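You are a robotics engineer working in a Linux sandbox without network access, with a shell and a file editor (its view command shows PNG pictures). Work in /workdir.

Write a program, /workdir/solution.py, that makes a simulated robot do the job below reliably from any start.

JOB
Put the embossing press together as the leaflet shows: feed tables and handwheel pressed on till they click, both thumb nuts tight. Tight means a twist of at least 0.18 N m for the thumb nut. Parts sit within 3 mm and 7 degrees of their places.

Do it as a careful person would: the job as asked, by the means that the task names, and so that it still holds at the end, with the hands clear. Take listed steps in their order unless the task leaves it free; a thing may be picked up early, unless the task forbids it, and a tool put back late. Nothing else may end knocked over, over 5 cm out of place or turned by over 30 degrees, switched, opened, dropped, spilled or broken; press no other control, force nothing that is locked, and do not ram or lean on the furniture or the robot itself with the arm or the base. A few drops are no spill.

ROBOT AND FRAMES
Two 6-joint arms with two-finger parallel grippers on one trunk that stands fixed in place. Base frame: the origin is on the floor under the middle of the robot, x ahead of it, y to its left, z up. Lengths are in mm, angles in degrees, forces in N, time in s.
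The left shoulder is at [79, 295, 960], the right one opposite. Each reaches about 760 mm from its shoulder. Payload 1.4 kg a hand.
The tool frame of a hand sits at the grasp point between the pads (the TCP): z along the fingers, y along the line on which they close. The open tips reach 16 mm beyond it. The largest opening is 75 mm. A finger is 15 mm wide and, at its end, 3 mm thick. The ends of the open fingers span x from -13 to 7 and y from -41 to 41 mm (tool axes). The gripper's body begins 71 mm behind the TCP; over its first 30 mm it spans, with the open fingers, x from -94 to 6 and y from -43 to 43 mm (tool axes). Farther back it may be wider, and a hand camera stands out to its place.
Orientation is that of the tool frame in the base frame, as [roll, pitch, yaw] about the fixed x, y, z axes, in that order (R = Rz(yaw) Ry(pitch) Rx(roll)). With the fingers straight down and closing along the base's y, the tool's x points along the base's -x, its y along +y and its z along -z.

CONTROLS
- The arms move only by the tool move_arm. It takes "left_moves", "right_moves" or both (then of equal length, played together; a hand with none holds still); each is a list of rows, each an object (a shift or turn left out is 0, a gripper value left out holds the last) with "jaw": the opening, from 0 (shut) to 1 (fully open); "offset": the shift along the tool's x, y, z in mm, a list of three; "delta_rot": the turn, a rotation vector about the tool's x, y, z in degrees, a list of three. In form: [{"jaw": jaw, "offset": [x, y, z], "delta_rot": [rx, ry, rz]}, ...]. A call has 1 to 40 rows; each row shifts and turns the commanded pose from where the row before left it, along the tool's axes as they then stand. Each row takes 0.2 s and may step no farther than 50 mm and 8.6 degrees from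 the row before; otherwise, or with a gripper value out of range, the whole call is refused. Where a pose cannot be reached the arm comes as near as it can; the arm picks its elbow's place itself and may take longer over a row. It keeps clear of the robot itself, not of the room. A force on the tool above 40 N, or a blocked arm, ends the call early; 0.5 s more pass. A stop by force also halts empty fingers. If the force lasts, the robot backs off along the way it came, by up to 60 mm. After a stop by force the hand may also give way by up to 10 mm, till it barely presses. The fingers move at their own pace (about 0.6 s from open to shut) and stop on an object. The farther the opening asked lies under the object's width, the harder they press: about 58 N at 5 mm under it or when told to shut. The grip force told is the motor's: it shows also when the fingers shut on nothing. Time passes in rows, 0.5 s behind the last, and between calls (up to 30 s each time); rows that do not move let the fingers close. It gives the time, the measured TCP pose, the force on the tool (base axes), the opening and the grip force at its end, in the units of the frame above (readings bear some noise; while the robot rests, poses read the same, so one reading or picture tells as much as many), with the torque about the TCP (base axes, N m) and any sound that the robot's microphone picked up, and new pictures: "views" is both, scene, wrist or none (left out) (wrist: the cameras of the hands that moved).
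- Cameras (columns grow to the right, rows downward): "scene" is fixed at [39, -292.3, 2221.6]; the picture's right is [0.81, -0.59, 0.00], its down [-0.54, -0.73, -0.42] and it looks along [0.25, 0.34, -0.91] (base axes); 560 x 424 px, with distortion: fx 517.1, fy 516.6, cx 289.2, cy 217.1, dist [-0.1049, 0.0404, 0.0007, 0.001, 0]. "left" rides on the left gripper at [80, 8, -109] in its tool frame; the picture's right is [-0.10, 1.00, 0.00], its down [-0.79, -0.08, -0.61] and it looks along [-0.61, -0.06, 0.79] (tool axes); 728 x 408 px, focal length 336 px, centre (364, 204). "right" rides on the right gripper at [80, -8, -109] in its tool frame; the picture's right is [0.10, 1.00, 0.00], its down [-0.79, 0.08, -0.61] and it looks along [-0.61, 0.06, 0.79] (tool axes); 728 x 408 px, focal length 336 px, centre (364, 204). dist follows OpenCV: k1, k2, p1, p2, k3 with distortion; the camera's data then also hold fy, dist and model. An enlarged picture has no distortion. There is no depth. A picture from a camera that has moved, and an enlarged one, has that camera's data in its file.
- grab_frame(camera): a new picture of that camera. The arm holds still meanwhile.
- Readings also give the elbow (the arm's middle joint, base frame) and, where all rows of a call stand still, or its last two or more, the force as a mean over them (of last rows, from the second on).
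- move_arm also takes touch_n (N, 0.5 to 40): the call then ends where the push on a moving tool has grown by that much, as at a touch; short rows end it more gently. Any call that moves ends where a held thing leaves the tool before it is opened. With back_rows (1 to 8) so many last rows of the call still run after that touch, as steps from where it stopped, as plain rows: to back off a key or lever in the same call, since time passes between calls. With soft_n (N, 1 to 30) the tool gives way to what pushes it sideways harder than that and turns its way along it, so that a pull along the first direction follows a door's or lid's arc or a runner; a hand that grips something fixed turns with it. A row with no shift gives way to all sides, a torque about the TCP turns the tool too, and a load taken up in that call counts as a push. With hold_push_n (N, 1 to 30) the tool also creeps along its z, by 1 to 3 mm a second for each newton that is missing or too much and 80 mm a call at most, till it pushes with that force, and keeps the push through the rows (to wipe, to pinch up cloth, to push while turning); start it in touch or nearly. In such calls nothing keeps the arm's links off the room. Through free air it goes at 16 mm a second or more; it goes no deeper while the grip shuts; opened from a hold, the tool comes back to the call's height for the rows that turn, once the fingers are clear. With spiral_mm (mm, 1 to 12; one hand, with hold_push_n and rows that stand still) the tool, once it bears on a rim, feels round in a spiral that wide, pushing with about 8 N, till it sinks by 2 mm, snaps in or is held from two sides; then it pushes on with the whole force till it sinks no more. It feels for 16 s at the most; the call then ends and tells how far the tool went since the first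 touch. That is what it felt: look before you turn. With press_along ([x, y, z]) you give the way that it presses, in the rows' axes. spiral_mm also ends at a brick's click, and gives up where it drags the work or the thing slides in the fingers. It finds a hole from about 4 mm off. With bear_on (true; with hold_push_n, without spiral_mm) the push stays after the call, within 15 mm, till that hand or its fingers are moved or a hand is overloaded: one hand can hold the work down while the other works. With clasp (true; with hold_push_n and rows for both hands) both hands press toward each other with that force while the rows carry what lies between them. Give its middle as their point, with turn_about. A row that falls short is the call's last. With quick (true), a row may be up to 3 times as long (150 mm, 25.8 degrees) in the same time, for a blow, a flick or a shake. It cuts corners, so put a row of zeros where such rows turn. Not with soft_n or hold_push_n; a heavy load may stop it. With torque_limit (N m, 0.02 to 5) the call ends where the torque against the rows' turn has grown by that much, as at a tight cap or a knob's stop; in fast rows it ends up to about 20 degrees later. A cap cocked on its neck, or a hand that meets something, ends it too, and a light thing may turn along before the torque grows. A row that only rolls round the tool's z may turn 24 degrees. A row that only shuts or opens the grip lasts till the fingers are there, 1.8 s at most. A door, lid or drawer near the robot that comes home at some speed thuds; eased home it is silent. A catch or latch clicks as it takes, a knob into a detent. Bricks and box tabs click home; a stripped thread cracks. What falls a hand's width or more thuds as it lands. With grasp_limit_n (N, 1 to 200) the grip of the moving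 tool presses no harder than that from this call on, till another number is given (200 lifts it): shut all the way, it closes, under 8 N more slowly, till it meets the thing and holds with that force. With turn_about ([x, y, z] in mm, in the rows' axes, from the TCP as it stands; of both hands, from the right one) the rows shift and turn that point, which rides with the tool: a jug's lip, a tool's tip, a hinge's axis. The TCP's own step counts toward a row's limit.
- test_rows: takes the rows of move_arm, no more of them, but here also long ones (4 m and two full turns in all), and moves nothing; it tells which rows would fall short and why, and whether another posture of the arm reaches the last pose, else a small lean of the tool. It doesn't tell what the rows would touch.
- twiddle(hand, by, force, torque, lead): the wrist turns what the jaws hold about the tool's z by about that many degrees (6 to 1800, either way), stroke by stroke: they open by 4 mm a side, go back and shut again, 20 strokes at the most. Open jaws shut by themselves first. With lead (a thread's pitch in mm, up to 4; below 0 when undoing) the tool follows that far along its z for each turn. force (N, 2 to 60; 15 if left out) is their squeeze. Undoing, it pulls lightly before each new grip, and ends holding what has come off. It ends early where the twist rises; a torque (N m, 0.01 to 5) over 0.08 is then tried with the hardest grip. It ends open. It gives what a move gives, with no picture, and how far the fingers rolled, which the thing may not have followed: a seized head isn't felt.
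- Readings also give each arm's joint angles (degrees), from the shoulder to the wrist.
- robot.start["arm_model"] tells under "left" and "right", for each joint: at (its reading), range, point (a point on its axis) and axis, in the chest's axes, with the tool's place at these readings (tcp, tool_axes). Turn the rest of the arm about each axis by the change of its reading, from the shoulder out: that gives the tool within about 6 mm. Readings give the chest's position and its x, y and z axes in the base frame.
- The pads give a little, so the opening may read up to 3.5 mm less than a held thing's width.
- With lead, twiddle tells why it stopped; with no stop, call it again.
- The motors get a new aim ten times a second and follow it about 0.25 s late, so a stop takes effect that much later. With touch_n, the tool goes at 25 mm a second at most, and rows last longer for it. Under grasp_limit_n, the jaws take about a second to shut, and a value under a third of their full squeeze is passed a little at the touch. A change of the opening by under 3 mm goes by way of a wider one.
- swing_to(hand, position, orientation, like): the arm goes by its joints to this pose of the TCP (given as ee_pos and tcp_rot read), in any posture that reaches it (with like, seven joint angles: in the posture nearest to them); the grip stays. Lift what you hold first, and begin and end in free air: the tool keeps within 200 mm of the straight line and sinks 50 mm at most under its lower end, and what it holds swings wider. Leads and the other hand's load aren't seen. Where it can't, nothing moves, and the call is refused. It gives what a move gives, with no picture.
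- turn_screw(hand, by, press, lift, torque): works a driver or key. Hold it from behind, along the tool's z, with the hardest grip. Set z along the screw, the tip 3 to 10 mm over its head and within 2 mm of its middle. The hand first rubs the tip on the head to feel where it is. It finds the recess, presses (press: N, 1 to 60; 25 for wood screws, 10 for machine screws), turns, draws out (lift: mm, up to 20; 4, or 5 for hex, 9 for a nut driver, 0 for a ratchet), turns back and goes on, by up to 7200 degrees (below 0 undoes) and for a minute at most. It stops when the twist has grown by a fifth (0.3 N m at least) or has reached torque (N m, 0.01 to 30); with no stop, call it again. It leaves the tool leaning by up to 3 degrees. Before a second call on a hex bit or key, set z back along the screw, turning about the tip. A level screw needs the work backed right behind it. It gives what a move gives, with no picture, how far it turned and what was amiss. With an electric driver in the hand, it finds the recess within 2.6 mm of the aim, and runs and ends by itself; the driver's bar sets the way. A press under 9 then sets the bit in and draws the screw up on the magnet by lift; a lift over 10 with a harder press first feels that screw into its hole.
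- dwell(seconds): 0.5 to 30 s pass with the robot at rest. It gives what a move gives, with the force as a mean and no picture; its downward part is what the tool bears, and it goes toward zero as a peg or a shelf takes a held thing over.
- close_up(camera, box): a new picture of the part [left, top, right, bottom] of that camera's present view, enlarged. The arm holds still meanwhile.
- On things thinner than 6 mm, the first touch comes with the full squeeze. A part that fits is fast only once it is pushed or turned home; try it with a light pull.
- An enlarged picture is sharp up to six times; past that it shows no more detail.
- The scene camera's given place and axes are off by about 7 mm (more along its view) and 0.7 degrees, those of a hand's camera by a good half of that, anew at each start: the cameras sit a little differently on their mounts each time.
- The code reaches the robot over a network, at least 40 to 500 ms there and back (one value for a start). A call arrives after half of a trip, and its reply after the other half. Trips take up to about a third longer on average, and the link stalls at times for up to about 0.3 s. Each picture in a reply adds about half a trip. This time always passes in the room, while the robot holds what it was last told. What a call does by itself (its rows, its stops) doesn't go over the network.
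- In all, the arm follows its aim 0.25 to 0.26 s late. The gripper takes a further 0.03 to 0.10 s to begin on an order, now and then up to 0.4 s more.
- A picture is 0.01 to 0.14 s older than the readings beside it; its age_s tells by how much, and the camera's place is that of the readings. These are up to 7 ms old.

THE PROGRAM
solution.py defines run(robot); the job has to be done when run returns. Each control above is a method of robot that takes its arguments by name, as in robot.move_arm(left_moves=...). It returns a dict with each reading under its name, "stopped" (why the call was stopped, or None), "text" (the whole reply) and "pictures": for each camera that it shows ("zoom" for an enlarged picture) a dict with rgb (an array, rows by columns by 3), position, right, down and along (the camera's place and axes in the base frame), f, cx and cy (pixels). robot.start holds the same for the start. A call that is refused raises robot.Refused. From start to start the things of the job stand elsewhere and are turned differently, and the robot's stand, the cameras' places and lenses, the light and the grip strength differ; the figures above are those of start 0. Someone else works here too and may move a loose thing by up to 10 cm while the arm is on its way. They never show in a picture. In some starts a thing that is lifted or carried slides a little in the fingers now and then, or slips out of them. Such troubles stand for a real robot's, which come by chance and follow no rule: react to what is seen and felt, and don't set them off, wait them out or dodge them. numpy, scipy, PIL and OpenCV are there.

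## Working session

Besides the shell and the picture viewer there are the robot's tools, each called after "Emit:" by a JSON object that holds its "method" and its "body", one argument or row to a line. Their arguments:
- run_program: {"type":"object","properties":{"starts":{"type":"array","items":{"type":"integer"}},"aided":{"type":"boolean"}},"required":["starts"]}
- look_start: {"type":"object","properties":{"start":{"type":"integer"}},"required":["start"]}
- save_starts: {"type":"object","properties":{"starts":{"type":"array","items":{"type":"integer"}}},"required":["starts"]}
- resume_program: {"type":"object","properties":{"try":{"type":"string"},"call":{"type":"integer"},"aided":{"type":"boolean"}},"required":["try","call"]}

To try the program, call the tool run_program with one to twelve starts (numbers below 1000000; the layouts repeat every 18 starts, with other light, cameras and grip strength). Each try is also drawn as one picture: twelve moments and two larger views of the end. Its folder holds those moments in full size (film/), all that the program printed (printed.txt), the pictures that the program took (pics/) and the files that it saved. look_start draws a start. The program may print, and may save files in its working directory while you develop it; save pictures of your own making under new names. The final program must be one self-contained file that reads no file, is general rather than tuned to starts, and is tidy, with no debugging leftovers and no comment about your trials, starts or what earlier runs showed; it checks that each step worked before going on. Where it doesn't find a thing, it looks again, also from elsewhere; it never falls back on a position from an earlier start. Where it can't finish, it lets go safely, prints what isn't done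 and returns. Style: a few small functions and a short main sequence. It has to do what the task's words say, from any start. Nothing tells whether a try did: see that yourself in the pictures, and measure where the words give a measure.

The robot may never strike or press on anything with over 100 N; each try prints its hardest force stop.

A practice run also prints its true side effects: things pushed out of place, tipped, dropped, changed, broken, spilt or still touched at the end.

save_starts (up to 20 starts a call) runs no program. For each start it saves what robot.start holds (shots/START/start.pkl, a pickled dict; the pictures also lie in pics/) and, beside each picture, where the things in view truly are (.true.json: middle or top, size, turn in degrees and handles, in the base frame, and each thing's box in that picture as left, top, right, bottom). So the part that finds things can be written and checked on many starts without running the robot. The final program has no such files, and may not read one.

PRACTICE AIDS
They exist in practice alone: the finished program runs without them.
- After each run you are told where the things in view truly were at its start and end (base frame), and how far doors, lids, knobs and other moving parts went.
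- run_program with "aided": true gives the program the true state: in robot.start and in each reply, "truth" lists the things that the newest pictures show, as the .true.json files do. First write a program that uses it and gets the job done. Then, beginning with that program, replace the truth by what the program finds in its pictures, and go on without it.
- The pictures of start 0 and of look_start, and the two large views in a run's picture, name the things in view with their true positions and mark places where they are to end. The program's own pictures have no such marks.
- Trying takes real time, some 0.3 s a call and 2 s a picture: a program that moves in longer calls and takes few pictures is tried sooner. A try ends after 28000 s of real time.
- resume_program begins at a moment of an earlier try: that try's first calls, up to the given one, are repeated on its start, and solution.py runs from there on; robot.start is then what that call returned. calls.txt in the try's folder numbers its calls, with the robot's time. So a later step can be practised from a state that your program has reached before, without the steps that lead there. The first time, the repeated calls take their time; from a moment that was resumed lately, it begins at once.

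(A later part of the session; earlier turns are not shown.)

```bash
cd /workdir; awk '/PICK bridge/{f=1} /SEATED bridge/{exit} f' runs/019_start208/log.txt | grep -v "locate\|    land" | cut -c1-190 | uniq | head -50; awk '/#1[4-9][0-9] /' runs/019_start213/log.txt | grep -v "locate frame\|have\|recog" | uniq | cut -c1-190 | head -50
```

```text
   464 #307 PICK bridge right cost 1.0 w43.8 tilt10 skew0 from [525.6 -99.3 777.9 -91.    0.6] to [366.9 -37.7 847.  117.7   0.4] SEAT
   483 #317    held width 43.3 grip [ 0.2  0.  -0.1  0.   0.   0. ] q [ 14.8  56.7  66.3  54.9 -12.8 103.7]
   501 #325   gauge bridge grip moved [-0.9  0.5  5.3  0.2 -1.9  0.5] in seat axes [ 0.8  5.  30.2  1.2  1.9 -0.9] relerr[-0.6 -0.3 -0.2] w 43.1
   505 #328   gauge bridge grip moved [-0.1  0.   0.2 -0.1 -0.1 -0. ] in seat axes [ 0.3 -0.2 22.1  0.6  0.  -0.2] relerr[-1.1 -0.4 -0. ] w 43.1
   507 #329     height 18.98
   509 #332   gauge bridge grip moved [ 0.1 -0.   0.   0.  -0.1  0. ] in seat axes [ 1.5 -0.3 21.8  0.8  0.2 -0. ] relerr[-0.5 -0.8  0.1] w 43.1
   511 #333     height 19.65
   514 #336   gauge bridge grip moved [ 0.1  0.  -0.   0.  -0.  -0. ] in seat axes [-0.6 -0.7 20.9  0.3  0.2  0.3] relerr[-0.5 -0.9  0.6] w 43.1
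   516 #338   gauge bridge grip moved [ 0. -0. -0.  0. -0.  0.] in seat axes [-0.8 -0.8 21.3  0.5  0.2 -0.1] relerr[-0.5 -1.9  1.3] w 43.1
   521 #342   gauge bridge grip moved [ 0.1  0.  -0.  -0.  -0.  -0. ] in seat axes [-0.4  0.7 20.5 -0.3  0.   0. ] relerr[-0.6 -1.5  1.4] w 43.1
   523 #343     height 18.04
   526 #346   gauge bridge grip moved [-0.2  0.   0.  -0.   0.1 -0. ] in seat axes [-0.4 -1.8 22.7  0.7 -0.1 -0. ] relerr[-0.4 -1.5  0.7] w 43.1
   528 #347     height 18.65
   530 #350   gauge bridge grip moved [ 0.1 -0.  -0.  -0.1 -0.  -0. ] in seat axes [-0.1  4.7 22.5 -2.5 -0.4  0. ] relerr[-0.6  0.2 -0.6] w 43.1
   534 #353   gauge bridge grip moved [ 0. -0. -0.  0.  0. -0.] in seat axes [ 0.1  1.9 21.8 -0.1  0.  -0. ] relerr[-1.1 -0.3 -0.9] w 43.1
   536 #354     height 17.96
   542 #359   gauge bridge grip moved [-0.6  0.   2.8 -0.1  1.7 -0.1] in seat axes [ 2.1 -0.3 19.1  0.2 -1.7  0.1] relerr[-0.5 -0.5 -0.4] w 43.1
   544 #361   gauge bridge grip moved [-0.1  0.   0.1 -0.1 -0.1 -0. ] in seat axes [ 2.5  0.4 21.6  0.2 -0.1 -0.3] relerr[-0.5 -0.6 -0.8] w 43.1
   546 #362     height 17.91
   549 #365   gauge bridge grip moved [ 0.2 -0.  -0.1 -0.1  1.4 -0. ] in seat axes [-2.3  0.6 21.5 -0.7 -1.1  0.4] relerr[-0.5 -0.  -1. ] w 43.1
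   551 #366     height 18.64
   555 #370   gauge bridge grip moved [ 0.1  0.  -0.1 -0.   0.5 -0. ] in seat axes [-0.1 -0.3 23.4  0.3 -0.2 -0. ] relerr[-0.5 -0.6 -0.2] w 43.1
   557 #371     height 6.29
   558 #372     height 2.04
   563 #376   sight bridge 0.83 225 in seat axes [ 1.3 -1.3  2.6  0.5  0.  -0. ] relerr[ 0.5 -0.3 -0.1] o117_s_bridge
   266 #140 locate table 18 0.85 211 moved [ 1.9 -2.   2.6  2.3  1.6  1.1] true[325.0, 113.0, 780.0] y-176.0 t10 err[2.1 1.4 2.4] o075_l_table 0.2s
   269 #141     land right [ 1.1  0.4 -0.3  0.4 -0.1  0.3]
   272 #142    held width 56.8 grip [-0.2  0.   0.1  0.   0.   0. ] q [ 61.2  55.3  66.7  44.9   1.3 -36. ]
   287 #151     land right [-0.4  1.   1.   0.2  0.   0.2]
   287 #152   gauge table grip moved [-0.3  0.3  0.3 -0.3 -0.1  0.4] in seat axes [-1.  -0.2 16.4 -0.1  0.4 -0.5] relerr[ 0.1  0.1 -3.4] w 56.8
   294 #155     land right [ 0.4  0.5  2.7  0.1 -0.1  0.2]
   294 #156   gauge table grip moved [ 0.2  0.  -0.1 -0.2  0.3 -0. ] in seat axes [ 0.5 -1.4  4.1 -0.4 -0.1 -0.3] relerr[ 0.3  0.3 -2.5] w 56.8
   301 #159     land right [-0.4  0.1 -1.2  0.1  0.2  0. ]
   301 #160   gauge table grip moved [-0.2  0.   0.1 -0.2 -0.2 -0.1] in seat axes [-0.2  0.2  7.   0.2  0.1  0.2] relerr[ 0.9  0.3 -2.6] w 56.8
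   304 #161     height 2.32
   314 #166     land right [ 0.3 -0.2 -1.8  0.2 -0.1  0. ]
   333 #176     land right [-0.   0.3  0.1  0.  -0.2  0.2]
   346 #184   sight table 0.58 163 in seat axes [ 0.4 -0.   3.4 -0.8 -1.2 -0.4] relerr[ 1.   2.6 -1.3] o081_s_table
   346 #184 TROUBLE the feed table does not click | click_table < install < watched
   355 #190    frame [ 462.7 -103.4  768.8  -46.5    1.1] rests [array([512.2,  94.7]), array([446.4,  95.8]), array([ 519.4, -290.2]), array([ 436.1, -339.7])] missing []
   355 #190 PICK table right cost 3.2 w58 tilt-10 skew0 from [492.2 -77.8 800.7 -46.6   1.1] to [490.  -78.1 796.1 -46.5   1.1] SEAT
   365 #194     land right [-0.9  0.5 -1.6 -0.2  0.3 -0.1]
   365 #195 locate table 18 0.85 211 moved [-1.8 -1.5 -1.1 -3.7  5.2  0.5] true[489.0, -80.0, 798.0] y134.0 t8 err[1.4 0.7 1.6] o083_l_table 0.2s
   369 #196     land right [-0.5  0.8  1.7  0.   0.1 -0.1]
   370 #197    held width 57.0 grip [-0.5  0.   1.3  0.   0.   0. ] q [ 27.9  73.3  27.4  77.3  -2.  -17.8]
```

```bash
cd /workdir && ls && wc -l src/*.py && cat src/10_geometry.py src/20_vision.py
```

```text
__pycache__
dev
pics
runs
shots
solution.py
src
start0
  219 src/10_geometry.py
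  136 src/20_vision.py
  205 src/30_search.py
  245 src/40_hand.py
  163 src/50_plan.py
  190 src/60_scene.py
  256 src/70_handling.py
  288 src/80_fitting.py
  118 src/90_main.py
 1820 total
"""Puts the embossing press together.

Every part is a union of convex solids. The solids serve twice: their edges are
fitted to the hand cameras' pictures, and they keep planned hand poses clear.
Poses are 4x4 matrices in the base frame, in mm; angles are in degrees.
"""
from contextlib import suppress
from dataclasses import dataclass
from functools import lru_cache
from itertools import islice, product
from typing import Callable

import cv2
import numpy as np
from scipy.optimize import least_squares
from scipy.spatial import ConvexHull
from scipy.spatial.transform import Rotation


# ---------------------------------------------------------------- poses and solids

def pose(p=(0, 0, 0), R=np.eye(3)):
    T = np.eye(4)
    T[:3, :3], T[:3, 3] = R, p
    return T


def shift(x=0, y=0, z=0):
    return pose((x, y, z))


def spin(vector):
    """The rotation by a vector in radians, as a pose."""
    return pose(R=cv2.Rodrigues(np.asarray(vector, float))[0])


def turn(axis, degrees):
    return spin(np.eye(3)["xyz".index(axis)] * np.radians(degrees))


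def inv(T):
    return pose(-T[:3, :3].T @ T[:3, 3], T[:3, :3].T)


def apply(T, points):
    return np.asarray(points, float) @ T[:3, :3].T + T[:3, 3]


def gap(A, B):
    """The shift and the turn (radians) that lead from pose B to pose A, in base axes."""
    return np.r_[A[:3, 3] - B[:3, 3], Rotation.from_matrix(A[:3, :3] @ B[:3, :3].T).as_rotvec()]


def nudge(T, step):
    return pose(T[:3, 3] + step[:3], spin(step[3:])[:3, :3] @ T[:3, :3])


def moved(T, by):
    return pose(by) @ T


def unit(v):
    return v / (np.linalg.norm(v, axis=-1, keepdims=True) + 1e-12)


def heading(T):
    return np.degrees(np.arctan2(T[1, 0], T[0, 0]))


def apart(A, B):
    """The distance and the angle between two poses."""
    way = gap(A, B)
    return np.linalg.norm(way[:3]), np.degrees(np.linalg.norm(way[3:]))


def box(x0, x1, y0, y1, z0, z1):
    return np.array(list(product((x0, x1), (y0, y1), (z0, z1))), float)


def ring(radius, z, x=0, y=0, sides=28):
    a = np.arange(sides) * 2 * np.pi / sides
    return np.c_[x + radius * np.cos(a), y + radius * np.sin(a), np.full(sides, float(z))]


def rod(radius, z0, z1, x=0, y=0, sides=28):
    return np.vstack([ring(radius, z, x, y, sides) for z in (z0, z1)])


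def along_x(points):
    return points[:, [2, 0, 1]]


def prism(x0, x1, outline):
    return np.array([(x, y, z) for x in (x0, x1) for y, z in outline], float)


def paired(solids):
    return solids + [s * [-1, -1, 1] for s in solids]


class Shape:
    """Convex solids and lines drawn on them, with sample points along all their edges."""

    def __init__(self, solids, lines=(), spacing=1.5):
        self.solids, self.lines, self.planes, edges = solids, lines, [], []
        self.corners = np.vstack([*solids, *(points for points, _ in lines)])
        self.middle, self.half = (self.corners.min(0) + self.corners.max(0)) / 2, np.ptp(self.corners, axis=0) / 2
        self.radius = np.linalg.norm(self.half)
        for corners in solids:
            hull = ConvexHull(corners)
            normals = hull.equations[:, :3]
            self.planes.append(np.unique(hull.equations.round(5) + 0.0, axis=0))
            edges += [(*corners[np.delete(hull.simplices[f], k)], normals[f], normals[g])
                      for (f, k), g in np.ndenumerate(hull.neighbors)
                      if g > f and normals[f] @ normals[g] < 0.9999]
        edges += [(points[i - 1], points[i], normal, normal) for points, normal in lines
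                  for i in range(len(points) == 2, len(points))]
        samples = [(a + (b - a) * (k + 0.5) / n, unit(b - a), left, right) for a, b, left, right in edges
                   for n in [max(1, round(np.linalg.norm(b - a) / spacing))] for k in range(n)]
        P, D, A, B = np.array(samples, float).transpose(1, 0, 2)
        cos = (A * B).sum(1, keepdims=True)
        over_a = self.depth(P + 0.05 * A - 0.15 * unit(B - cos * A)) > 0
        over_b = self.depth(P + 0.05 * B - 0.15 * unit(A - cos * B)) > 0
        beyond = self.depth(P + 0.1 * (A + B)) > 0
        real = ~(over_a | over_b | beyond) | ((over_a != over_b) & beyond)
        self.points, self.runs, self.faces = P[real], D[real], (A[real], B[real])
        self.round = ((cos > 0.86) & (cos < 0.9999))[real, 0]

    def depth(self, points):
        """How deep the points lie inside; below zero outside."""
        inside = [-(points @ q[:, :3].T + q[:, 3]).max(-1) for q in self.planes]
        return np.max(inside + [np.full(points.shape[:-1], -1e3)], axis=0)

    def hides(self, eye, points, grown=-0.12):
        hidden = np.zeros(len(points), bool)
        for q in self.planes:
            rate = (points - eye) @ q[:, :3].T + 1e-12
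            t = (grown - q[:, :3] @ eye - q[:, 3]) / rate
            hidden |= np.where(rate < 0, t, 0).max(1) < np.where(rate > 0, t, 1).min(1).clip(max=1)
        return hidden

    def edges_from(self, eye, outline_only=False):
        """The indices of the edge samples that show from a point."""
        a, b = (((eye - self.points) * normal).sum(1) > 0 for normal in self.faces)
        facing = np.flatnonzero(np.where(self.round | outline_only, a != b, a | b))
        return facing[~self.hides(eye, self.points[facing])]


def joined(pieces):
    """One shape from several (shape, pose)."""
    return Shape([apply(T, corners) for shape, T in pieces for corners in shape.solids],
                 [(apply(T, points), T[:3, :3] @ normal) for shape, T in pieces for points, normal in shape.lines], spacing=2)


def clearance(shape, T, obstacles, enough=12):
    """The smallest distance from a shape to any of the (shape, pose) obstacles, up to `enough`."""
    for other, U in obstacles:
        if np.linalg.norm(apply(T, shape.middle) - apply(U, other.middle)) < shape.radius + other.radius + enough:
            for a, b, relative in ((shape, other, inv(U) @ T), (other, shape, inv(T) @ U)):
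                points = apply(relative, a.points)
                points = points[(np.abs(points - b.middle) < b.half + max(enough, 0)).all(1)]
                enough = min(enough, -b.depth(points).max(initial=-enough))
    return enough


# ---------------------------------------------------------------- the kit and the gripper
# The frame's origin is under the middle of its base; x runs along the rollers, z up.

def frame_shape():
    half = [box(44.1, 56, -21.5, 21.5, 12, 25.2),
            np.vstack([rod(3, 77.2, 94, 50, 13.5, 16), ring(1.6, 96, 50, 13.5, 16)])]
    for s in (1, -1):
        half += [prism(44.1, 56, [(s * 5.5, 25.2), (s * 21.5, 25.2), (s * 21.5, 77.2), (s * 7.5, 77.2), (s * 5.5, 75.2)]),
                 prism(44.1, 56, [(s * 21.5, 12), (s * 30, 12), (s * 21.5, 34)]),
                 box(s * 29.7, s * 32.5, 13.6, 60.6, 12, 16.5),
                 box(-29.7, 29.7, 37.1 + s * 20.7, 37.1 + s * 23.5, 12, 16.5)]
    return Shape([box(-62, 62, -66, 66, 0.7, 12)] + paired(half), spacing=2)


ROLLER = [along_x(rod(14.25, -36.1, 36.1)), along_x(rod(8, -43, 43))]
SHAPES = {
    "frame": frame_shape(),
    "table": Shape([box(-29, 29, -20, 20, -15.2, 15.2)]),
    "steel": Shape(ROLLER + [along_x(rod(5, -62, 63)), along_x(rod(7.9, 63, 66)),
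                             along_x(np.vstack([rod(4, 66, 76.4), ring(2.8, 77.9)]))]),
    "brass": Shape(ROLLER + [along_x(rod(5, -62, 62))]),
    "block": Shape([box(-6.9, 6.9, -4.6, 4.6, -9.15, 9.15)] + paired([box(6.9, 10.4, -9.65, 9.65, -5.5, 5.5)]), spacing=1),
    "bridge": Shape([box(-64, 64, -21.9, 21.9, 0, 7.9)] + paired([box(45.5, 54.5, -4.3, 4.3, -11.6, 0)]),
                    [(ring(3.5, 7.9, 50 * s, 13.5 * s, 16), (0, 0, 1)) for s in (1, -1)]),
    "nut": Shape([apply(turn("z", 15), rod(14.1, -5.85, 5.85, sides=12)), rod(6.9, -10, -5.85)],
                 [(ring(3.4, 5.85, sides=12), (0, 0, 1)), (ring(3.4, -10, sides=12), (0, 0, -1))], spacing=1),
    "wheel": Shape([along_x(apply(turn("z", 11.25), np.vstack([rod(23.85, -8.6, 6.6, sides=16), ring(23.5, 8.6, sides=16)])))],
                   [(along_x(ring(4.3, -8.6)), (-1, 0, 0)), (along_x(ring(9, 9.3)), (1, 0, 0))]),
    "board": Shape([box(-110, 110, -285, 285, -6, 0)], spacing=5),
    "bench": Shape([box(-900, 900, -900, 900, -200, -6)], spacing=900),
    "berth": Shape([box(-68, 68, -72, 72, 0, 46), box(-62, 62, -28, 28, 46, 102)], spacing=5),     # the frame with room to spare
    "rest": Shape([rod(38, 0, 14, sides=12)], spacing=6),
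    "leaflet": Shape([np.array([(24, 309, -6), (-133, 699, -6), *((x, y, z) for x, y in ((203, 381), (46, 771)) for z in (-6, 260))])],
                     spacing=15),
    "trunk": Shape([box(0, 166, -700, 700, 785, 864), rod(72, 860, 1100, 60, 300, 12), rod(72, 860, 1100, 60, -300, 12)], spacing=15),
}

FINGER_LINES = [[(7, 1.95, 13), (7.4, 5.15, -6)], [(7.4, 5.9, -12), (7.4, 16, -36)],
                [(-15.7, 0.6, 9), (-37.6, 0.6, -25)], [(6, 0.6, 15), (6, 2.6, 15)]]
FINGER_SECTIONS = [(15, -4, 2.5), (-9, -26, 5.7), (-35, -62, 15.5), (-46, -94, 20.5), (-60, -94, 21)]  # z, back, thickness


def on_both_fingers(points, opening):
    return [(np.array(points, float) + [0, opening / 2, 0]) * [1, s, 1] for s in (1, -1)]


@lru_cache(None)
def gripper_shape(*openings, whole=False):
    """The room that the fingers take at these openings, and their body; the whole hand also has the camera and the wrist."""
    sections = [list(product((7.3, back), (0, thick), (z,))) for z, back, thick in FINGER_SECTIONS]
    fingers = [np.vstack(places) for a, b in zip(sections, sections[1:])
               for places in zip(*(on_both_fingers(a + b, opening) for opening in openings))]
    rest = [box(0, 104, -24, 24, -135, -100), box(-82, -6, -38, 38, -240, -100)] if whole else []
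    return Shape(fingers + [box(-94, 0, -43, 43, -100, -54)] + rest, spacing=4)


# ---------------------------------------------------------------- fitting shapes to pictures

class View:
    """A hand camera's picture. `eye` is the camera's pose; `screens` are (shape, pose) that hide things."""

    def __init__(self, picture, eye, screens=()):
        self.rgb, self.f, self.eye, self.screens = picture["rgb"], picture["f"], eye, list(screens)
        self.centre = np.array([picture["cx"], picture["cy"]]) - 0.5
        self.size = np.array(self.rgb.shape[1::-1])
        self.image = np.log(cv2.GaussianBlur(self.rgb.astype(np.float32), (0, 0), 0.7) + 25)
        self.cache = {}

    def pixels(self, points):
        local = apply(inv(self.eye), points)
        return self.f * local[..., :2] / np.maximum(local[..., 2:], 1) + self.centre

    def ray(self, pixel):
        return unit(self.eye[:3, :3] @ np.r_[(pixel - self.centre) / self.f, 1])

    def shows(self, points, screens=()):
        u = self.pixels(points)
        free = (u > 3).all(1) & (u < self.size - 4).all(1)
        for shape, T in [*self.screens, *screens]:
            if free.any():
                free[free] = ~shape.hides(apply(inv(T), self.eye[:3, 3]), apply(inv(T), points[free]), 0.5)
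        return free

    def edges(self, shape, T, screens=(), outline_only=False):
        """The visible edge samples: their indices, pixels and normals in the picture."""
        k = shape.edges_from(apply(inv(T), self.eye[:3, 3]), outline_only)
        k = k[self.shows(apply(T, shape.points[k]), screens)]
        u = self.pixels(apply(T, shape.points[k]))
        run = unit(self.pixels(apply(T, shape.points[k] + 0.1 * shape.runs[k])) - u)
        return k, u, run[:, ::-1] * [-1, 1]

    def steps(self, u, normals, reach):
        """Where the colour steps along each normal, and by how much."""
        r = np.arange(-reach - 2, reach + 3)
        profile = 0
        for aside in (-1.5, 0, 1.5):
            grid = ((u + aside * normals[:, ::-1] * [1, -1])[:, None] + r[:, None] * normals[:, None]).astype(np.float32)
            profile = profile + cv2.remap(self.image, grid, None, cv2.INTER_LINEAR, borderMode=cv2.BORDER_REPLICATE) / 3
        slope = np.linalg.norm(profile[:, 2:] - profile[:, :-2], axis=2)
        a, b, c = slope[:, :-2], slope[:, 1:-1], slope[:, 2:]
        peak = (b > a) & (b >= c)
        return r[2:-2] + peak * 0.5 * (a - c) / np.minimum(a - 2 * b + c, -1e-9), peak * b


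PAD = 160   # pixels round the edge maps


@dataclass
class Fit:
    T: np.ndarray
    score: float = 0.0
    weight: np.ndarray = None   # how firmly the picture fixes the pose
    count: int = 0              # of the edge samples in view


def best(fits):
    return max(fits, key=lambda found: found.score)


def direction(normals, bins):
    return np.round(np.arctan2(normals[:, 1], normals[:, 0]) / np.pi * bins).astype(int) % bins


def fit(view, shape, T, doubt=(20, 20, 20, 10, 10, 10), axes=np.eye(3), screens=(), ranges=(6, 3.5, 2, 1.2),
        contrast=0.12, outline_only=False, expected=None):
    """Pull a shape's edges onto the picture's. `doubt` is the spread of the expected pose along and about `axes`."""
    expected = T if expected is None else expected
    both = np.kron(np.eye(2), axes)
    prior = both @ np.diag(12 / np.r_[doubt[:3], np.radians(doubt[3:])] ** 2) @ both.T
    R, eye = view.eye[:3, :3], view.eye[:3, 3]
    for spread in ranges:
        k, start, normals = view.edges(shape, T, screens, outline_only)
        if len(k) < 12:
            return Fit(T)
        at, strength = view.steps(start, normals, int(2.5 * spread) + 1)
        strength = strength ** 2 / (strength ** 2 + contrast ** 2)
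        for _ in range(5):
            points = apply(T, shape.points[k])
            off = at - ((view.pixels(points) - start) * normals).sum(1)[:, None]
            pull = strength * np.exp(-0.5 * (off / spread) ** 2)
            chosen = np.arange(len(k)), pull.argmax(1)
            local = (points - eye) @ R
            rate = (np.c_[normals, -(normals * local[:, :2]).sum(1) / local[:, 2]] * view.f / local[:, 2:]) @ R.T
            J = np.c_[rate, np.cross(points - T[:3, 3], rate)]
            weighted = J.T * pull[chosen] / spread ** 2
            T = nudge(T, np.linalg.solve(weighted @ J + prior, weighted @ off[chosen] + prior @ gap(expected, T)))
    return Fit(T, pull[chosen].mean(), weighted @ J, len(k))


def edge_maps(view, bins=8):
    """For each direction of a normal, how much of an edge lies near each pixel."""
    if "edges" not in view.cache:
        gx, gy = (cv2.Sobel(view.image, -1, k, 1 - k) / 4 for k in (1, 0))
        maps = []
        for a in np.arange(bins) * np.pi / bins:
            across, along = (np.linalg.norm(gx * np.cos(b) + gy * np.sin(b), axis=2) for b in (a, a + np.pi / 2))
            m = np.maximum(across - 1.5 * along, 0).astype(np.float32) ** 2
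            maps.append(cv2.GaussianBlur(cv2.dilate(m / (m + 0.15 ** 2), np.ones((3, 3))), (0, 0), 1.5))
        view.cache["edges"] = np.pad(maps, ((0, 0), (PAD, PAD), (PAD, PAD)))
    return view.cache["edges"]


def slide(view, shape, T, reach, screens=()):
    """Shift a shape across the picture, by up to `reach` mm, to where its edges match best."""
    eye, centre = view.eye[:3, 3], apply(T, shape.middle)
    maps, reach = edge_maps(view), min(int(reach * view.f / np.linalg.norm(centre - eye)), PAD)
    _, u, normals = view.edges(shape, T, screens)
    every = len(u) // 250 + 1
    votes = np.zeros((2 * reach + 1,) * 2, np.float32)
    for (x, y), b in zip(u[::every].round().astype(int) + PAD, direction(normals[::every], len(maps))):
        votes += maps[b, y - reach:y + reach + 1, x - reach:x + reach + 1]
    y, x = np.unravel_index(votes.argmax(), votes.shape)
    swing = spin(np.cross(unit(centre - eye), view.ray(view.pixels(centre) + [x - reach, y - reach])))
    return Fit(pose(eye) @ swing @ pose(-eye) @ T, votes.max() / max(len(u[::every]), 12))


def refit(view, shape, T):
    """Fit a shape again from nearer, farther and tipped, lest it has caught on the wrong edges."""
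    ray, right = unit(T[:3, 3] - view.eye[:3, 3]), view.eye[:3, 0]
    starts = [nudge(T, np.r_[ray * depth, right * np.radians(tip)]) for depth, tip in product((0, -12, 12), (0, -4, 4))]
    return best(fit(view, shape, slide(view, shape, start, 10).T, (12, 12, 12, 5, 5, 5)) for start in starts)


def locate(view, shape, T, reach, screens=(), doubt=None):
    """Find a shape that lies within `reach` mm of its expected pose; far searches also try it rolled and nearer or farther."""
    doubt = doubt or ((6, 6, 6, 2.5, 2.5, 3) if reach > 8 else (6, 6, 6, 1.2, 1.2, 2))
    ray = unit(apply(T, shape.middle) - view.eye[:3, 3])
    tries = product((0, -5, 5), (0, -4, 4)) if reach > 8 else [(0, 0)]
    slid = [slide(view, shape, nudge(T, np.r_[ray * depth, ray * np.radians(roll)]), reach, screens) for depth, roll in tries]
    return best(fit(view, shape, start.T, doubt, screens=screens) for start in sorted(slid, key=lambda found: -found.score)[:3])
```

```bash
cd /workdir && cat src/30_search.py src/40_hand.py
```

```text
# ---------------------------------------------------------------- searching pictures

BOARD_HEIGHT = 766
CELL = 2.5      # mm, of the map of the table
MAP = np.stack(np.meshgrid(np.arange(150, 750, CELL), np.arange(-550, 550, CELL), BOARD_HEIGHT, indexing="ij"), -1)[:, :, 0]


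def silhouette(view, things):
    """The pixels that these (shape, pose) cover."""
    mask = np.zeros(view.rgb.shape[:2], np.uint8)
    for shape, T in things:
        for corners in shape.solids:
            cv2.fillConvexPoly(mask, cv2.convexHull(view.pixels(apply(T, corners)).clip(-9999, 9999).astype(np.int32)), 1)
    return mask


def from_above(view, known=()):
    """The picture's colours on the map, and where on the map neither the hand nor a known thing is in the way."""
    free, u = cv2.erode(1 - silhouette(view, [*view.screens, *known]), np.ones((7, 7))), view.pixels(MAP).astype(np.float32)
    return cv2.remap(view.image, u, None, cv2.INTER_LINEAR), cv2.remap(free, u, None, cv2.INTER_NEAREST) > 0


def blur(mask, mm):
    return cv2.GaussianBlur(mask.astype(np.float32), (0, 0), mm / CELL)


def peak(heat):
    return MAP[np.unravel_index(heat.argmax(), heat.shape)]


def on_board(points, board, margin=0):
    return (np.abs(apply(inv(board), points)[..., :2]) < SHAPES["board"].half[:2] + margin).all(-1)


def spot_board(view):
    """The dark rectangle on the bright table."""
    colours, free = from_above(view)
    if free.mean() < 0.1:
        return Fit(np.eye(4))
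    light = colours.mean(2) - np.percentile(colours.mean(2)[free], 90)
    grey = free & (np.ptp(colours - np.median(colours[free], axis=0), axis=2) < 0.22)
    dark = (grey & (light < -0.4) & (light > -1.3)) * 1.0 - (grey & (light > -0.3))
    fits = []
    for yaw in (-8, 0, 8):
        T = pose(MAP.mean((0, 1))) @ turn("z", yaw)
        pattern = 2.0 * on_board(MAP, T) - on_board(MAP, T, 40)
        heat = cv2.filter2D(dark, -1, pattern, borderType=cv2.BORDER_CONSTANT)
        fits.append(fit_board(view, pose(peak(heat)) @ turn("z", yaw)))
    return max(fits, key=lambda f: f.score)


def fit_board(view, T):
    return fit(view, SHAPES["board"], T, (40, 40, 30, 5, 5, 5), ranges=(20, 14, 9, 6, 4, 2.5, 1.5), contrast=0.5, outline_only=True)


def board_colour(view, board):
    colours, free = from_above(view)
    bare = free & on_board(MAP, board, -8)
    return np.median(colours[bare] if bare.any() else view.image.reshape(-1, 3), axis=0)


def tinted(tint, colours, light):
    """Which colours have a tint. They count from the board's colour, and their light from that of the surroundings."""
    red, green, blue = np.moveaxis(colours, -1, 0)
    grey = np.ptp(colours, axis=-1) < 0.25
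    return {"teal": np.minimum(green, blue) - red > 0.25,
            "purple": (red - green > 0.1) & (blue - green > 0.12),
            "yellow": (red - blue > 0.45) & (green - blue > 0.25),
            "black": grey & (light < -0.3),
            "pale": grey & (light > 0.2)}[tint]


def blobs(view, name, board, known, count):
    """The places near the board where most of a kind's colour lies together."""
    look, (colours, free) = LOOKS[name], from_above(view, known)
    inside, light = on_board(MAP, board), colours.mean(2) * free
    for area in (inside & free, ~inside & free):
        light[area] -= np.median(light[area]) if area.any() else 0
    light -= (cv2.medianBlur((128 + 80 * light).clip(0, 255).astype(np.uint8), 41) - 128.0) / 80
    if look.tint == "pale":     # on the white table, shaded faces show it
        light = np.where(inside | (light < -0.7), light, 1.7 * abs(light))
    near = on_board(MAP, board, 190) & (np.linalg.norm(MAP - view.eye[:3, 3], axis=2) < 400 + 3 * look.size)
    mask = tinted(look.tint, colours - board_colour(view, board), light) & free & near
    mask = cv2.morphologyEx(mask.astype(np.uint8), cv2.MORPH_OPEN, np.ones((3, 3) if look.size > 30 else (2, 2)))
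    heat = (blur(mask, look.size / 3) - blur(mask, look.size)) * (0.6 + 0.4 * blur(on_board(MAP, board, 70), 30))
    for _ in range(count):
        if heat.max() < 0.1:
            return
        place, eye = peak(heat), view.eye[:3, 3]
        heat[np.linalg.norm(MAP - place, axis=2) < max(look.size, 30)] = 0
        yield place + (eye - place) * look.middle / (eye - place)[2]


def lying(shape, R, floor):
    """The pose of a shape that is turned so and touches the floor, over the origin."""
    return shift(z=floor - apply(R, shape.corners)[:, 2].min()) @ R


def floor_gap(shape, T, board):
    """How far a shape hangs over the board or the table; below zero it is sunk in."""
    corners = apply(T, shape.corners)
    return (corners[:, 2] - board[2, 3] + 6 * ~on_board(corners, board)).min()


def raised_along_sight(view, T, by):
    sight = T[:3, 3] - view.eye[:3, 3]
    return moved(T, sight * by / sight[2])


def merit(view, shape, found, screens):
    """A fit's score, weighed by how clearly the colour steps across its outline, all round and where it is weakest."""
    _, u, normals = view.edges(shape, found.T, screens, outline_only=True)
    if len(u) < 12:
        return 0

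    def step(image, pixels):
        sides = cv2.remap(image, np.float32([u + pixels * normals, u - pixels * normals]), None, cv2.INTER_NEAREST,
                          borderMode=cv2.BORDER_REPLICATE)
        return np.linalg.norm((1.0 * sides[0] - sides[1]).reshape(len(u), -1), axis=1)

    width = max(2.5, view.f / 260)
    outer = step(silhouette(view, [(shape, found.T)]), width) > 0
    contrast = np.minimum(step(view.image, width), step(view.image, 0.6 * width))[outer] ** 2
    support, bins = contrast / (contrast + 0.2 ** 2), direction(normals[outer], 4)
    parts = [support[bins == b].mean() for b in set(bins) if np.mean(bins == b) > 0.12]
    return found.score * (support.mean() + min(parts)) / 2 if parts else 0


def recognise(view, name, shape, place, board, known):
    """The best fit of a shape near a place, of all the ways in which it can lie."""
    eye, look, slid = view.eye[:3, 3], LOOKS[name], []
    floor = board[2, 3] - (0 if on_board(place, board, 15) else 6)
    for rest, period in look.rests:
        for yaw in np.arange(0, period, 10 if shape.radius > 60 else 15):
            T = lying(shape, turn("z", yaw) @ rest, floor)
            middle = apply(T, shape.middle)
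            T = moved(T, place + (eye - place) * (middle - place)[2] / (eye - place)[2] - middle)
            slid.append(slide(view, shape, T, look.size / 2, known))
    fits = [fit(view, shape, start.T, (12, 12, 12, 9, 9, 9), screens=known, ranges=(9, 6, 3.5, 2, 1.2))
            for start in sorted(slid, key=lambda found: -found.score)[:12]]
    return max(fits, key=lambda found: merit(view, shape, found, known))


def belief(view, name, found, known, grey):
    """From 1 up, a fit is as clear as a good one of its kind, mostly in sight and filled with its kind's colour."""
    shape, look = SHAPES[name], LOOKS[name]
    colours = view.image[silhouette(view, [(shape, found.T)]) > silhouette(view, view.screens)] - grey
    if not found.count or not len(colours):
        return 0
    seen = found.count / len(shape.edges_from(apply(inv(found.T), view.eye[:3, 3])))
    share = tinted(look.tint, colours, colours.mean(1)).mean()
    return merit(view, shape, found, known) / look.clear * min(1, seen / 0.9) * min(1, share / look.share)


def lettering(view, frame):
    """Evidence that the maker's name is on the side of the frame that the leaflet shows in front."""
    evidence, spots = 0, np.array(list(product(np.arange(-55, 55, 0.7), [66], (5, 6, 7, 8))))
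    for side in (-1, 1):
        face = apply(frame, spots * [1, side, 1])
        facing, shown = unit(view.eye[:3, 3] - face.mean(0)) @ frame[:3, 1] * side, view.shows(face)
        if facing > 0.2 and shown.mean() > 0.8:
            red, green, _ = cv2.remap(view.image, view.pixels(face[shown]).astype(np.float32)[None], None, cv2.INTER_LINEAR)[0].T
            teal, out = green - red, abs(spots[shown, 0])
            lettered = np.mean(teal[out < 24] < 0.55 * np.median(teal[out > 33])) > 0.12
            evidence += facing * (-side if lettered else side)
    return evidence


def cap_outward(view, wheel):
    """The wheel's pose with its cap on the side that the picture shows it on, and how squarely a face is seen."""
    facing = unit(view.eye[:3, 3] - wheel[:3, 3]) @ wheel[:3, 0]
    face = apply(wheel, along_x(np.vstack([ring(r, 9 * np.sign(facing), sides=4 * r) for r in range(1, 19)])))
    red, green, blue = cv2.remap(view.image, view.pixels(face).astype(np.float32)[None], None, cv2.INTER_LINEAR)[0].T
    purple, middle = red + blue - 2 * green, np.linalg.norm(face - face.mean(0), axis=1) < 12.5
    plain = np.mean(abs(purple[middle] - np.median(purple[~middle])) > 0.5 * np.median(purple[~middle]))
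    return wheel @ turn("z", 180 * ((plain > 0.3) != (facing > 0))), abs(facing) * view.shows(face).mean()


@dataclass
class Look:
    """How a kind of thing looks when it lies about."""
    tint: str
    size: float
    middle: float           # the height of its middle over the board
    clear: float = 0.5      # the merit of a good fit
    share: float = 0.8      # of its pixels that have the tint
    rests: tuple = ()       # the ways it can lie, each with the turn after which it looks the same


LEVEL = np.eye(4)
SURE = 0.45     # the score from which a fit near the expected pose counts
LOOKS = {
    "frame": Look("teal", 110, 25, rests=[(LEVEL, 180)]),
    "bridge": Look("teal", 60, 15, 0.65, 0.8, [(LEVEL, 180)]),
    "wheel": Look("purple", 45, 24, 0.5, 0.9, [(LEVEL, 360)]),
    "nut": Look("purple", 28, 9, 0.42, 0.85, [(LEVEL, 30), (turn("x", 31), 360)]),
    "brass": Look("yellow", 45, 14, 0.4, 0.5, [(LEVEL, 180)]),
    "steel": Look("pale", 50, 14, 0.36, 0.35, [(LEVEL, 360)]),
    "table": Look("pale", 50, 15, 0.48, 0.65, [(LEVEL, 180), (turn("x", 10), 360), (turn("y", 9), 360)]),
    "block": Look("black", 24, 9, 0.42, 0.45, [(LEVEL, 180), (turn("x", 30), 360), (turn("y", 40), 360), (turn("y", 90), 180),
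                                               (turn("x", 90), 180)]),
    "rest": Look("yellow", 45, 10),
}


# ---------------------------------------------------------------- the arms

UP = np.array([0, 0, 1.0])
DOWN = turn("y", 180)
LIMITS = np.array([(-140, 140), (-88, 118), (38, 175), (-88, 88), (-88, 88), (-118, 118)])  # a straighter elbow is unsteady
STRETCHED = np.where(LIMITS == 38, 28, LIMITS)      # where nothing else reaches
FRICTION = np.array([0.27, 0.85, 0.4, 0.45, 0.45, 0.42])   # degrees by which a moving joint trails its aim
STIFFNESS = np.array([80, 80, 80, 10, 10, 10]) * 1000      # N mm a radian
TRAVEL_HEIGHT = BOARD_HEIGHT + 150


class Trouble(Exception):
    """Something went wrong that a fresh try may mend."""


class Misfit(Trouble):
    """A part has to be taken out of the press again."""


class Lost(Trouble):
    """A part has to be looked for again."""

    def __init__(self, part, reason):
        super().__init__(reason)
        self.part = part


def tool_pose(q, shoulder):
    """Forward kinematics. Joints: swivel, shoulder, elbow, wrist pitch, wrist tilt, roll."""
    return (pose(shoulder) @ turn("z", q[0]) @ shift(20) @ turn("y", q[1]) @ shift(z=264) @ turn("y", q[2])
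            @ shift(-60, 0, 245) @ turn("y", q[3]) @ shift(z=74) @ turn("x", q[4]) @ turn("z", q[5]) @ shift(44, 0, 166.7))


def joints(T, shoulder):
    """Inverse kinematics for one pose or an array of them."""
    x, z = T[..., :3, 0], T[..., :3, 2]
    wrist = T[..., :3, 3] - 44 * x - 166.7 * z - shoulder
    swivel = np.arctan2(wrist[..., 1], wrist[..., 0])
    c, s = np.cos(swivel), np.sin(swivel)
    tilt = np.arcsin(np.clip(z[..., 0] * s - z[..., 1] * c, -1, 1))
    pitch = np.arctan2(z[..., 0] * c + z[..., 1] * s, z[..., 2]) % (2 * np.pi)
    out = np.hypot(wrist[..., 0], wrist[..., 1]) - 20 - 74 * np.sin(pitch)
    up = wrist[..., 2] - 74 * np.cos(pitch)
    forearm = np.hypot(60, 245)
    bend = np.arccos(np.clip((out ** 2 + up ** 2 - 264 ** 2 - forearm ** 2) / (2 * 264 * forearm), -1, 1))
    lift = np.arctan2(out, up) - np.arctan2(forearm * np.sin(bend), 264 + forearm * np.cos(bend))
    elbow = bend + np.arctan2(60, 245)
    ahead = np.stack([c * np.cos(pitch), s * np.cos(pitch), -np.sin(pitch)], -1)
    roll = np.arctan2((np.cross(ahead, x) * z).sum(-1), (ahead * x).sum(-1))
    return np.degrees(np.stack([swivel, lift, elbow, pitch - lift - elbow, tilt, roll], -1))


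def between(A, B, step, swing):
    """Poses on the straight way from A to B, at most `step` mm and `swing` degrees apart."""
    way = gap(B, A)
    count = int(max(np.linalg.norm(way[:3]) / step, np.degrees(np.linalg.norm(way[3:])) / swing) - 1e-6) + 1
    return [nudge(A, way * (k + 1) / count) for k in range(count)]


class Hand:
    """One arm. `read` and `aim` are the poses that its motors report and were told; `pose` is where it truly is."""

    def __init__(self, robot, side):
        self.robot, self.side, self.sign = robot, side, 1 if side == "left" else -1
        self.shoulder = np.array([60, 300 * self.sign, 960.0])
        self.bias, self.trim = np.zeros(6), np.zeros(6)     # by joint: of the readings, and of the commands
        self.held, self.parked, self.heard = None, False, ""
        self.note(robot.start)
        self.aim = self.read
        self.mount_camera(robot.start["pictures"][side])

    def note(self, reply):
        position, rotation, self.torque, self.width, self.squeeze = (
            reply[f"{self.side}_{key}"] for key in ("ee_pos", "tcp_rot", "torque", "grip_width", "grasp_force"))
        self.read = pose(position, Rotation.from_euler("xyz", rotation, degrees=True).as_matrix())
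        self.heard += "".join(line for line in reply["text"].splitlines() if line.startswith("heard"))
        return reply

    def mount_camera(self, picture):
        """Find how the camera sits from where it sees the fingers."""
        axes = Rotation.from_matrix(np.c_[picture["right"], picture["down"], picture["along"]]).as_matrix()
        nominal = inv(self.read) @ pose(picture["position"], axes)
        lines = [(line, (1, 0, 0)) for points in FINGER_LINES for line in on_both_fingers(points, self.width)]
        view, fingers = View(picture, nominal), Shape([], lines, spacing=0.7)
        found = best(fit(view, fingers, shift(x, y), (4, 4, 4, 0.03, 0.03, 0.03), ranges=(8, 5, 3, 2, 1.2))
                     for x, y in product((-4, 0, 4), repeat=2))
        self.mount = inv(found.T) @ nominal
        self.focal, self.half = picture["f"], np.array([picture["cx"], picture["cy"]])

    @property
    def q(self):
        return joints(self.read, self.shoulder)

    @property
    def pose(self):
        return tool_pose(self.q + self.bias, self.shoulder)

    def solve(self, T):
        """The joint readings at which the tool truly has a pose."""
        return joints(T, self.shoulder) - self.bias

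    def reading_for(self, T):
        return tool_pose(self.solve(T), self.shoulder)

    def margin(self, T, limits=LIMITS):
        """How many degrees the joints have to spare at a pose; below zero it is out of reach."""
        q = self.solve(T)
        return np.minimum(q - limits[:, 0], limits[:, 1] - q).min(-1)

    def meets_trunk(self, T):
        return clearance(gripper_shape(75, whole=True), self.reading_for(T), [(SHAPES["trunk"], np.eye(4))], 3) < 3

    def leant(self, T, degrees):
        """The pose with its fingers leant away from the shoulder."""
        return nudge(T, np.r_[0, 0, 0, unit(np.cross(T[:3, 3] - self.shoulder, UP)) * np.radians(degrees)])

    def raised(self, T, height=TRAVEL_HEIGHT):
        """The pose over T at a height, leant as far as the wrist needs."""
        options = np.array([self.leant(moved(T, UP * max(0, height - T[2, 3])), lean) for lean in range(0, 60, 3)])
        return options[self.margin(options).clip(max=3).argmax()]

    def column(self, T):
        """The way up from a pose to the height of travel."""
        return [self.raised(T, height) for height in np.arange(TRAVEL_HEIGHT, T[2, 3] + 8, -16)[::-1]]

    def viewpoint(self, target, yaw, distance):
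        """A high pose from which the camera sees the target past the fingers."""
        options = []
        for lean, aside, scale in product(range(-10, 60, 10), (0, 20, -20, 45, -45), (1, 0.85, 1.15)):
            R = pose(R=self.leant(pose(target) @ turn("z", yaw + aside) @ DOWN, lean)[:3, :3])
            T = moved(R, target - apply(R @ self.mount, unit(np.array([0, -0.2, 1])) * distance * scale))
            if T[2, 3] >= TRAVEL_HEIGHT and self.margin(T) > 4:
                options.append(((lean / 25) ** 2 + (aside / 20) ** 2 + abs(scale - 1) / 0.15, T))
        return next((T for _, T in sorted(options, key=lambda option: option[0]) if not self.meets_trunk(T)), None)

    @property
    def empty(self):
        return not self.held or self.width < min(KINDS[self.held.kind].widths.values()) - 6

    @property
    def clicked(self):
        return self.heard.rfind("snap") > self.heard.rfind("pop")

    def check(self, reply):
        if reply["stopped"] or (self.held and self.empty):
            raise Trouble(f"the {self.side} arm: {reply['stopped'] or 'the part has slipped out'}")

    def follow(self, aims=(), opening=None, rest=0, **options):
        """Command the tool through these aims."""
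        aims = [T for A, B in zip([self.aim, *aims], aims) for T in between(A, B, 45, 8.4)]
        aims += [aims[-1] if aims else self.aim] * rest
        for first in range(0, len(aims), 40):
            chunk = aims[first:first + 40]
            steps = [gap(inv(A) @ B, np.eye(4)) for A, B in zip([self.aim, *chunk], chunk)]
            rows = [{"offset": s[:3].round(3).tolist(), "delta_rot": np.degrees(s[3:]).round(4).tolist()} for s in steps]
            if opening is not None:
                rows[0]["jaw"] = float(np.clip(opening / 75, 0, 1))
            reply = self.note(self.robot.move_arm(**{f"{self.side}_moves": rows}, **options))
            self.aim = self.read if reply["stopped"] or "out of reach" in reply["text"] else chunk[-1]
            self.check(reply)

    def jaws(self, opening, force=200):
        self.follow(opening=opening, rest=3, grasp_limit_n=force)

    def give(self, q, force=(0, 0, 0), torque=(0, 0, 0)):
        """How far the soft joints must be led for the tool to bear its load and push with a force (N) and a torque (N mm)."""
        T = tool_pose(q, self.shoulder)
        weight = UP * (KINDS[self.held.kind].weight if self.held else 0)
        lever = T[:3, :3] @ self.held.grip[:3, 3] if self.held else np.zeros(3)
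        rates = np.array([gap(tool_pose(q + 0.01 * e, self.shoulder), T) for e in np.eye(6)]) / np.radians(0.01)
        return np.degrees(rates @ np.r_[weight + force, np.cross(lever, weight) + torque] / STIFFNESS)

    def glide(self, goals, step=3, swing=3, push=(0, 0, 0), **options):
        """Move through true poses, each joint led by its friction, its load and a push."""
        path = self.solve(np.array([T for A, B in zip([self.pose, *goals], goals) for T in between(A, B, step, swing)]))
        lead = joints(self.aim, self.shoulder) - self.q - self.trim - self.give(self.q)
        strained, lead = lead - lead.clip(-FRICTION, FRICTION), lead.clip(-FRICTION, FRICTION)
        aims = []
        for k, change in enumerate(np.diff([self.q, *path], axis=0)):
            lead, share = (lead + 4 * change).clip(-FRICTION, FRICTION), min(1, (k + 1) / 2)
            effort = self.give(path[k], share * np.array(push)) + (1 - share) * strained
            aims.append(tool_pose(path[k] + self.trim + lead + effort, self.shoulder))
        self.follow(aims, **options)

    def land(self, T, tries=1, way=UP, up=7, side=3, tolerance=0.5):
        """Come to a pose exactly: always from the same side, and again with what was missed added."""
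        top = moved(T, way * up + side * unit(np.cross(UP, T[:3, 3] - self.shoulder)))
        for _ in range(tries):
            far = apart(top, self.pose)[0] > 14
            self.glide(between(self.pose, top, 15 if far else 5, 5) + between(top, T, 2.5, 2), 16, 6)
            miss = gap(T, self.pose)
            if np.linalg.norm(miss[:3]) > 14:
                raise Trouble(f"the {self.side} hand is held up")
            self.trim += 0.5 * (self.solve(T) - self.q)
            along = miss[:3] @ way
            if np.abs(miss[:3] - way * along).max() < tolerance and abs(along) < 2 and apart(T, self.pose)[1] < 1:
                return

    def rise(self):
        if self.pose[2, 3] < TRAVEL_HEIGHT - 15:
            self.glide(self.column(self.pose), 17, 8)

    def travel(self, T, opening=None):
        """Go by the joints to a high pose. The last, absolute command makes the aim certain again."""
        self.rise()
        a, b, self.parked = self.q + self.bias, joints(T, self.shoulder), False
        path = [self.raised(tool_pose(q, self.shoulder)) for q in np.linspace(a, b, int((abs(a - b) / [4, 4, 4, 6, 6, 7.5]).max()) + 2)[1:]]
        self.follow([self.reading_for(P) for P in path], opening)
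        aim, self.trim = self.reading_for(T), np.zeros(6)
        with suppress(self.robot.Refused):
            reply = self.note(self.robot.swing_to(hand=self.side, position=aim[:3, 3].tolist(),
                                                  orientation=Rotation.from_matrix(aim[:3, :3]).as_euler("xyz", True).tolist()))
            self.aim = self.read if reply["stopped"] else aim
            self.check(reply)

    def descend(self, T, opening=None, **landing):
        """Travel to over a pose, unless the hand is there already, and come down to it."""
        column = self.column(T)[::-1] or [T]
        distance, degrees = apart(T, self.pose)
        if opening or distance > 30 or degrees > 8:
            self.travel(column[0], opening)
            if column[2:]:
                self.glide(column[1:-1], 17, 8)
        self.land(T, **landing)

    def park(self):
        if not self.parked:
            self.travel(shift(230, 440 * self.sign, 980) @ turn("z", 30 * self.sign) @ DOWN)
            self.parked = True

    def look(self, points=None, border=25):
        """A picture, enlarged around these points if any are given."""
        eye = self.pose @ self.mount
        if points is None:
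            picture = self.robot.grab_frame(camera=self.side)["pictures"][self.side]
        else:
            local = apply(inv(eye), points)
            u = np.clip(self.focal * local[:, :2] / np.maximum(local[:, 2:], 1), -self.half, self.half)
            reach = self.half * np.clip(((np.ptp(u, axis=0) / 2 + border) / self.half).max(), 0.2, 0.98)
            centre = self.half + np.clip((u.min(0) + u.max(0)) / 2, reach - self.half, self.half - reach)
            area = np.r_[centre - reach, centre + reach].round().astype(int).tolist()
            picture = self.robot.close_up(camera=self.side, box=area)["pictures"]["zoom"]
        return View(picture, eye, [(gripper_shape(round(self.width)), self.pose)])
```

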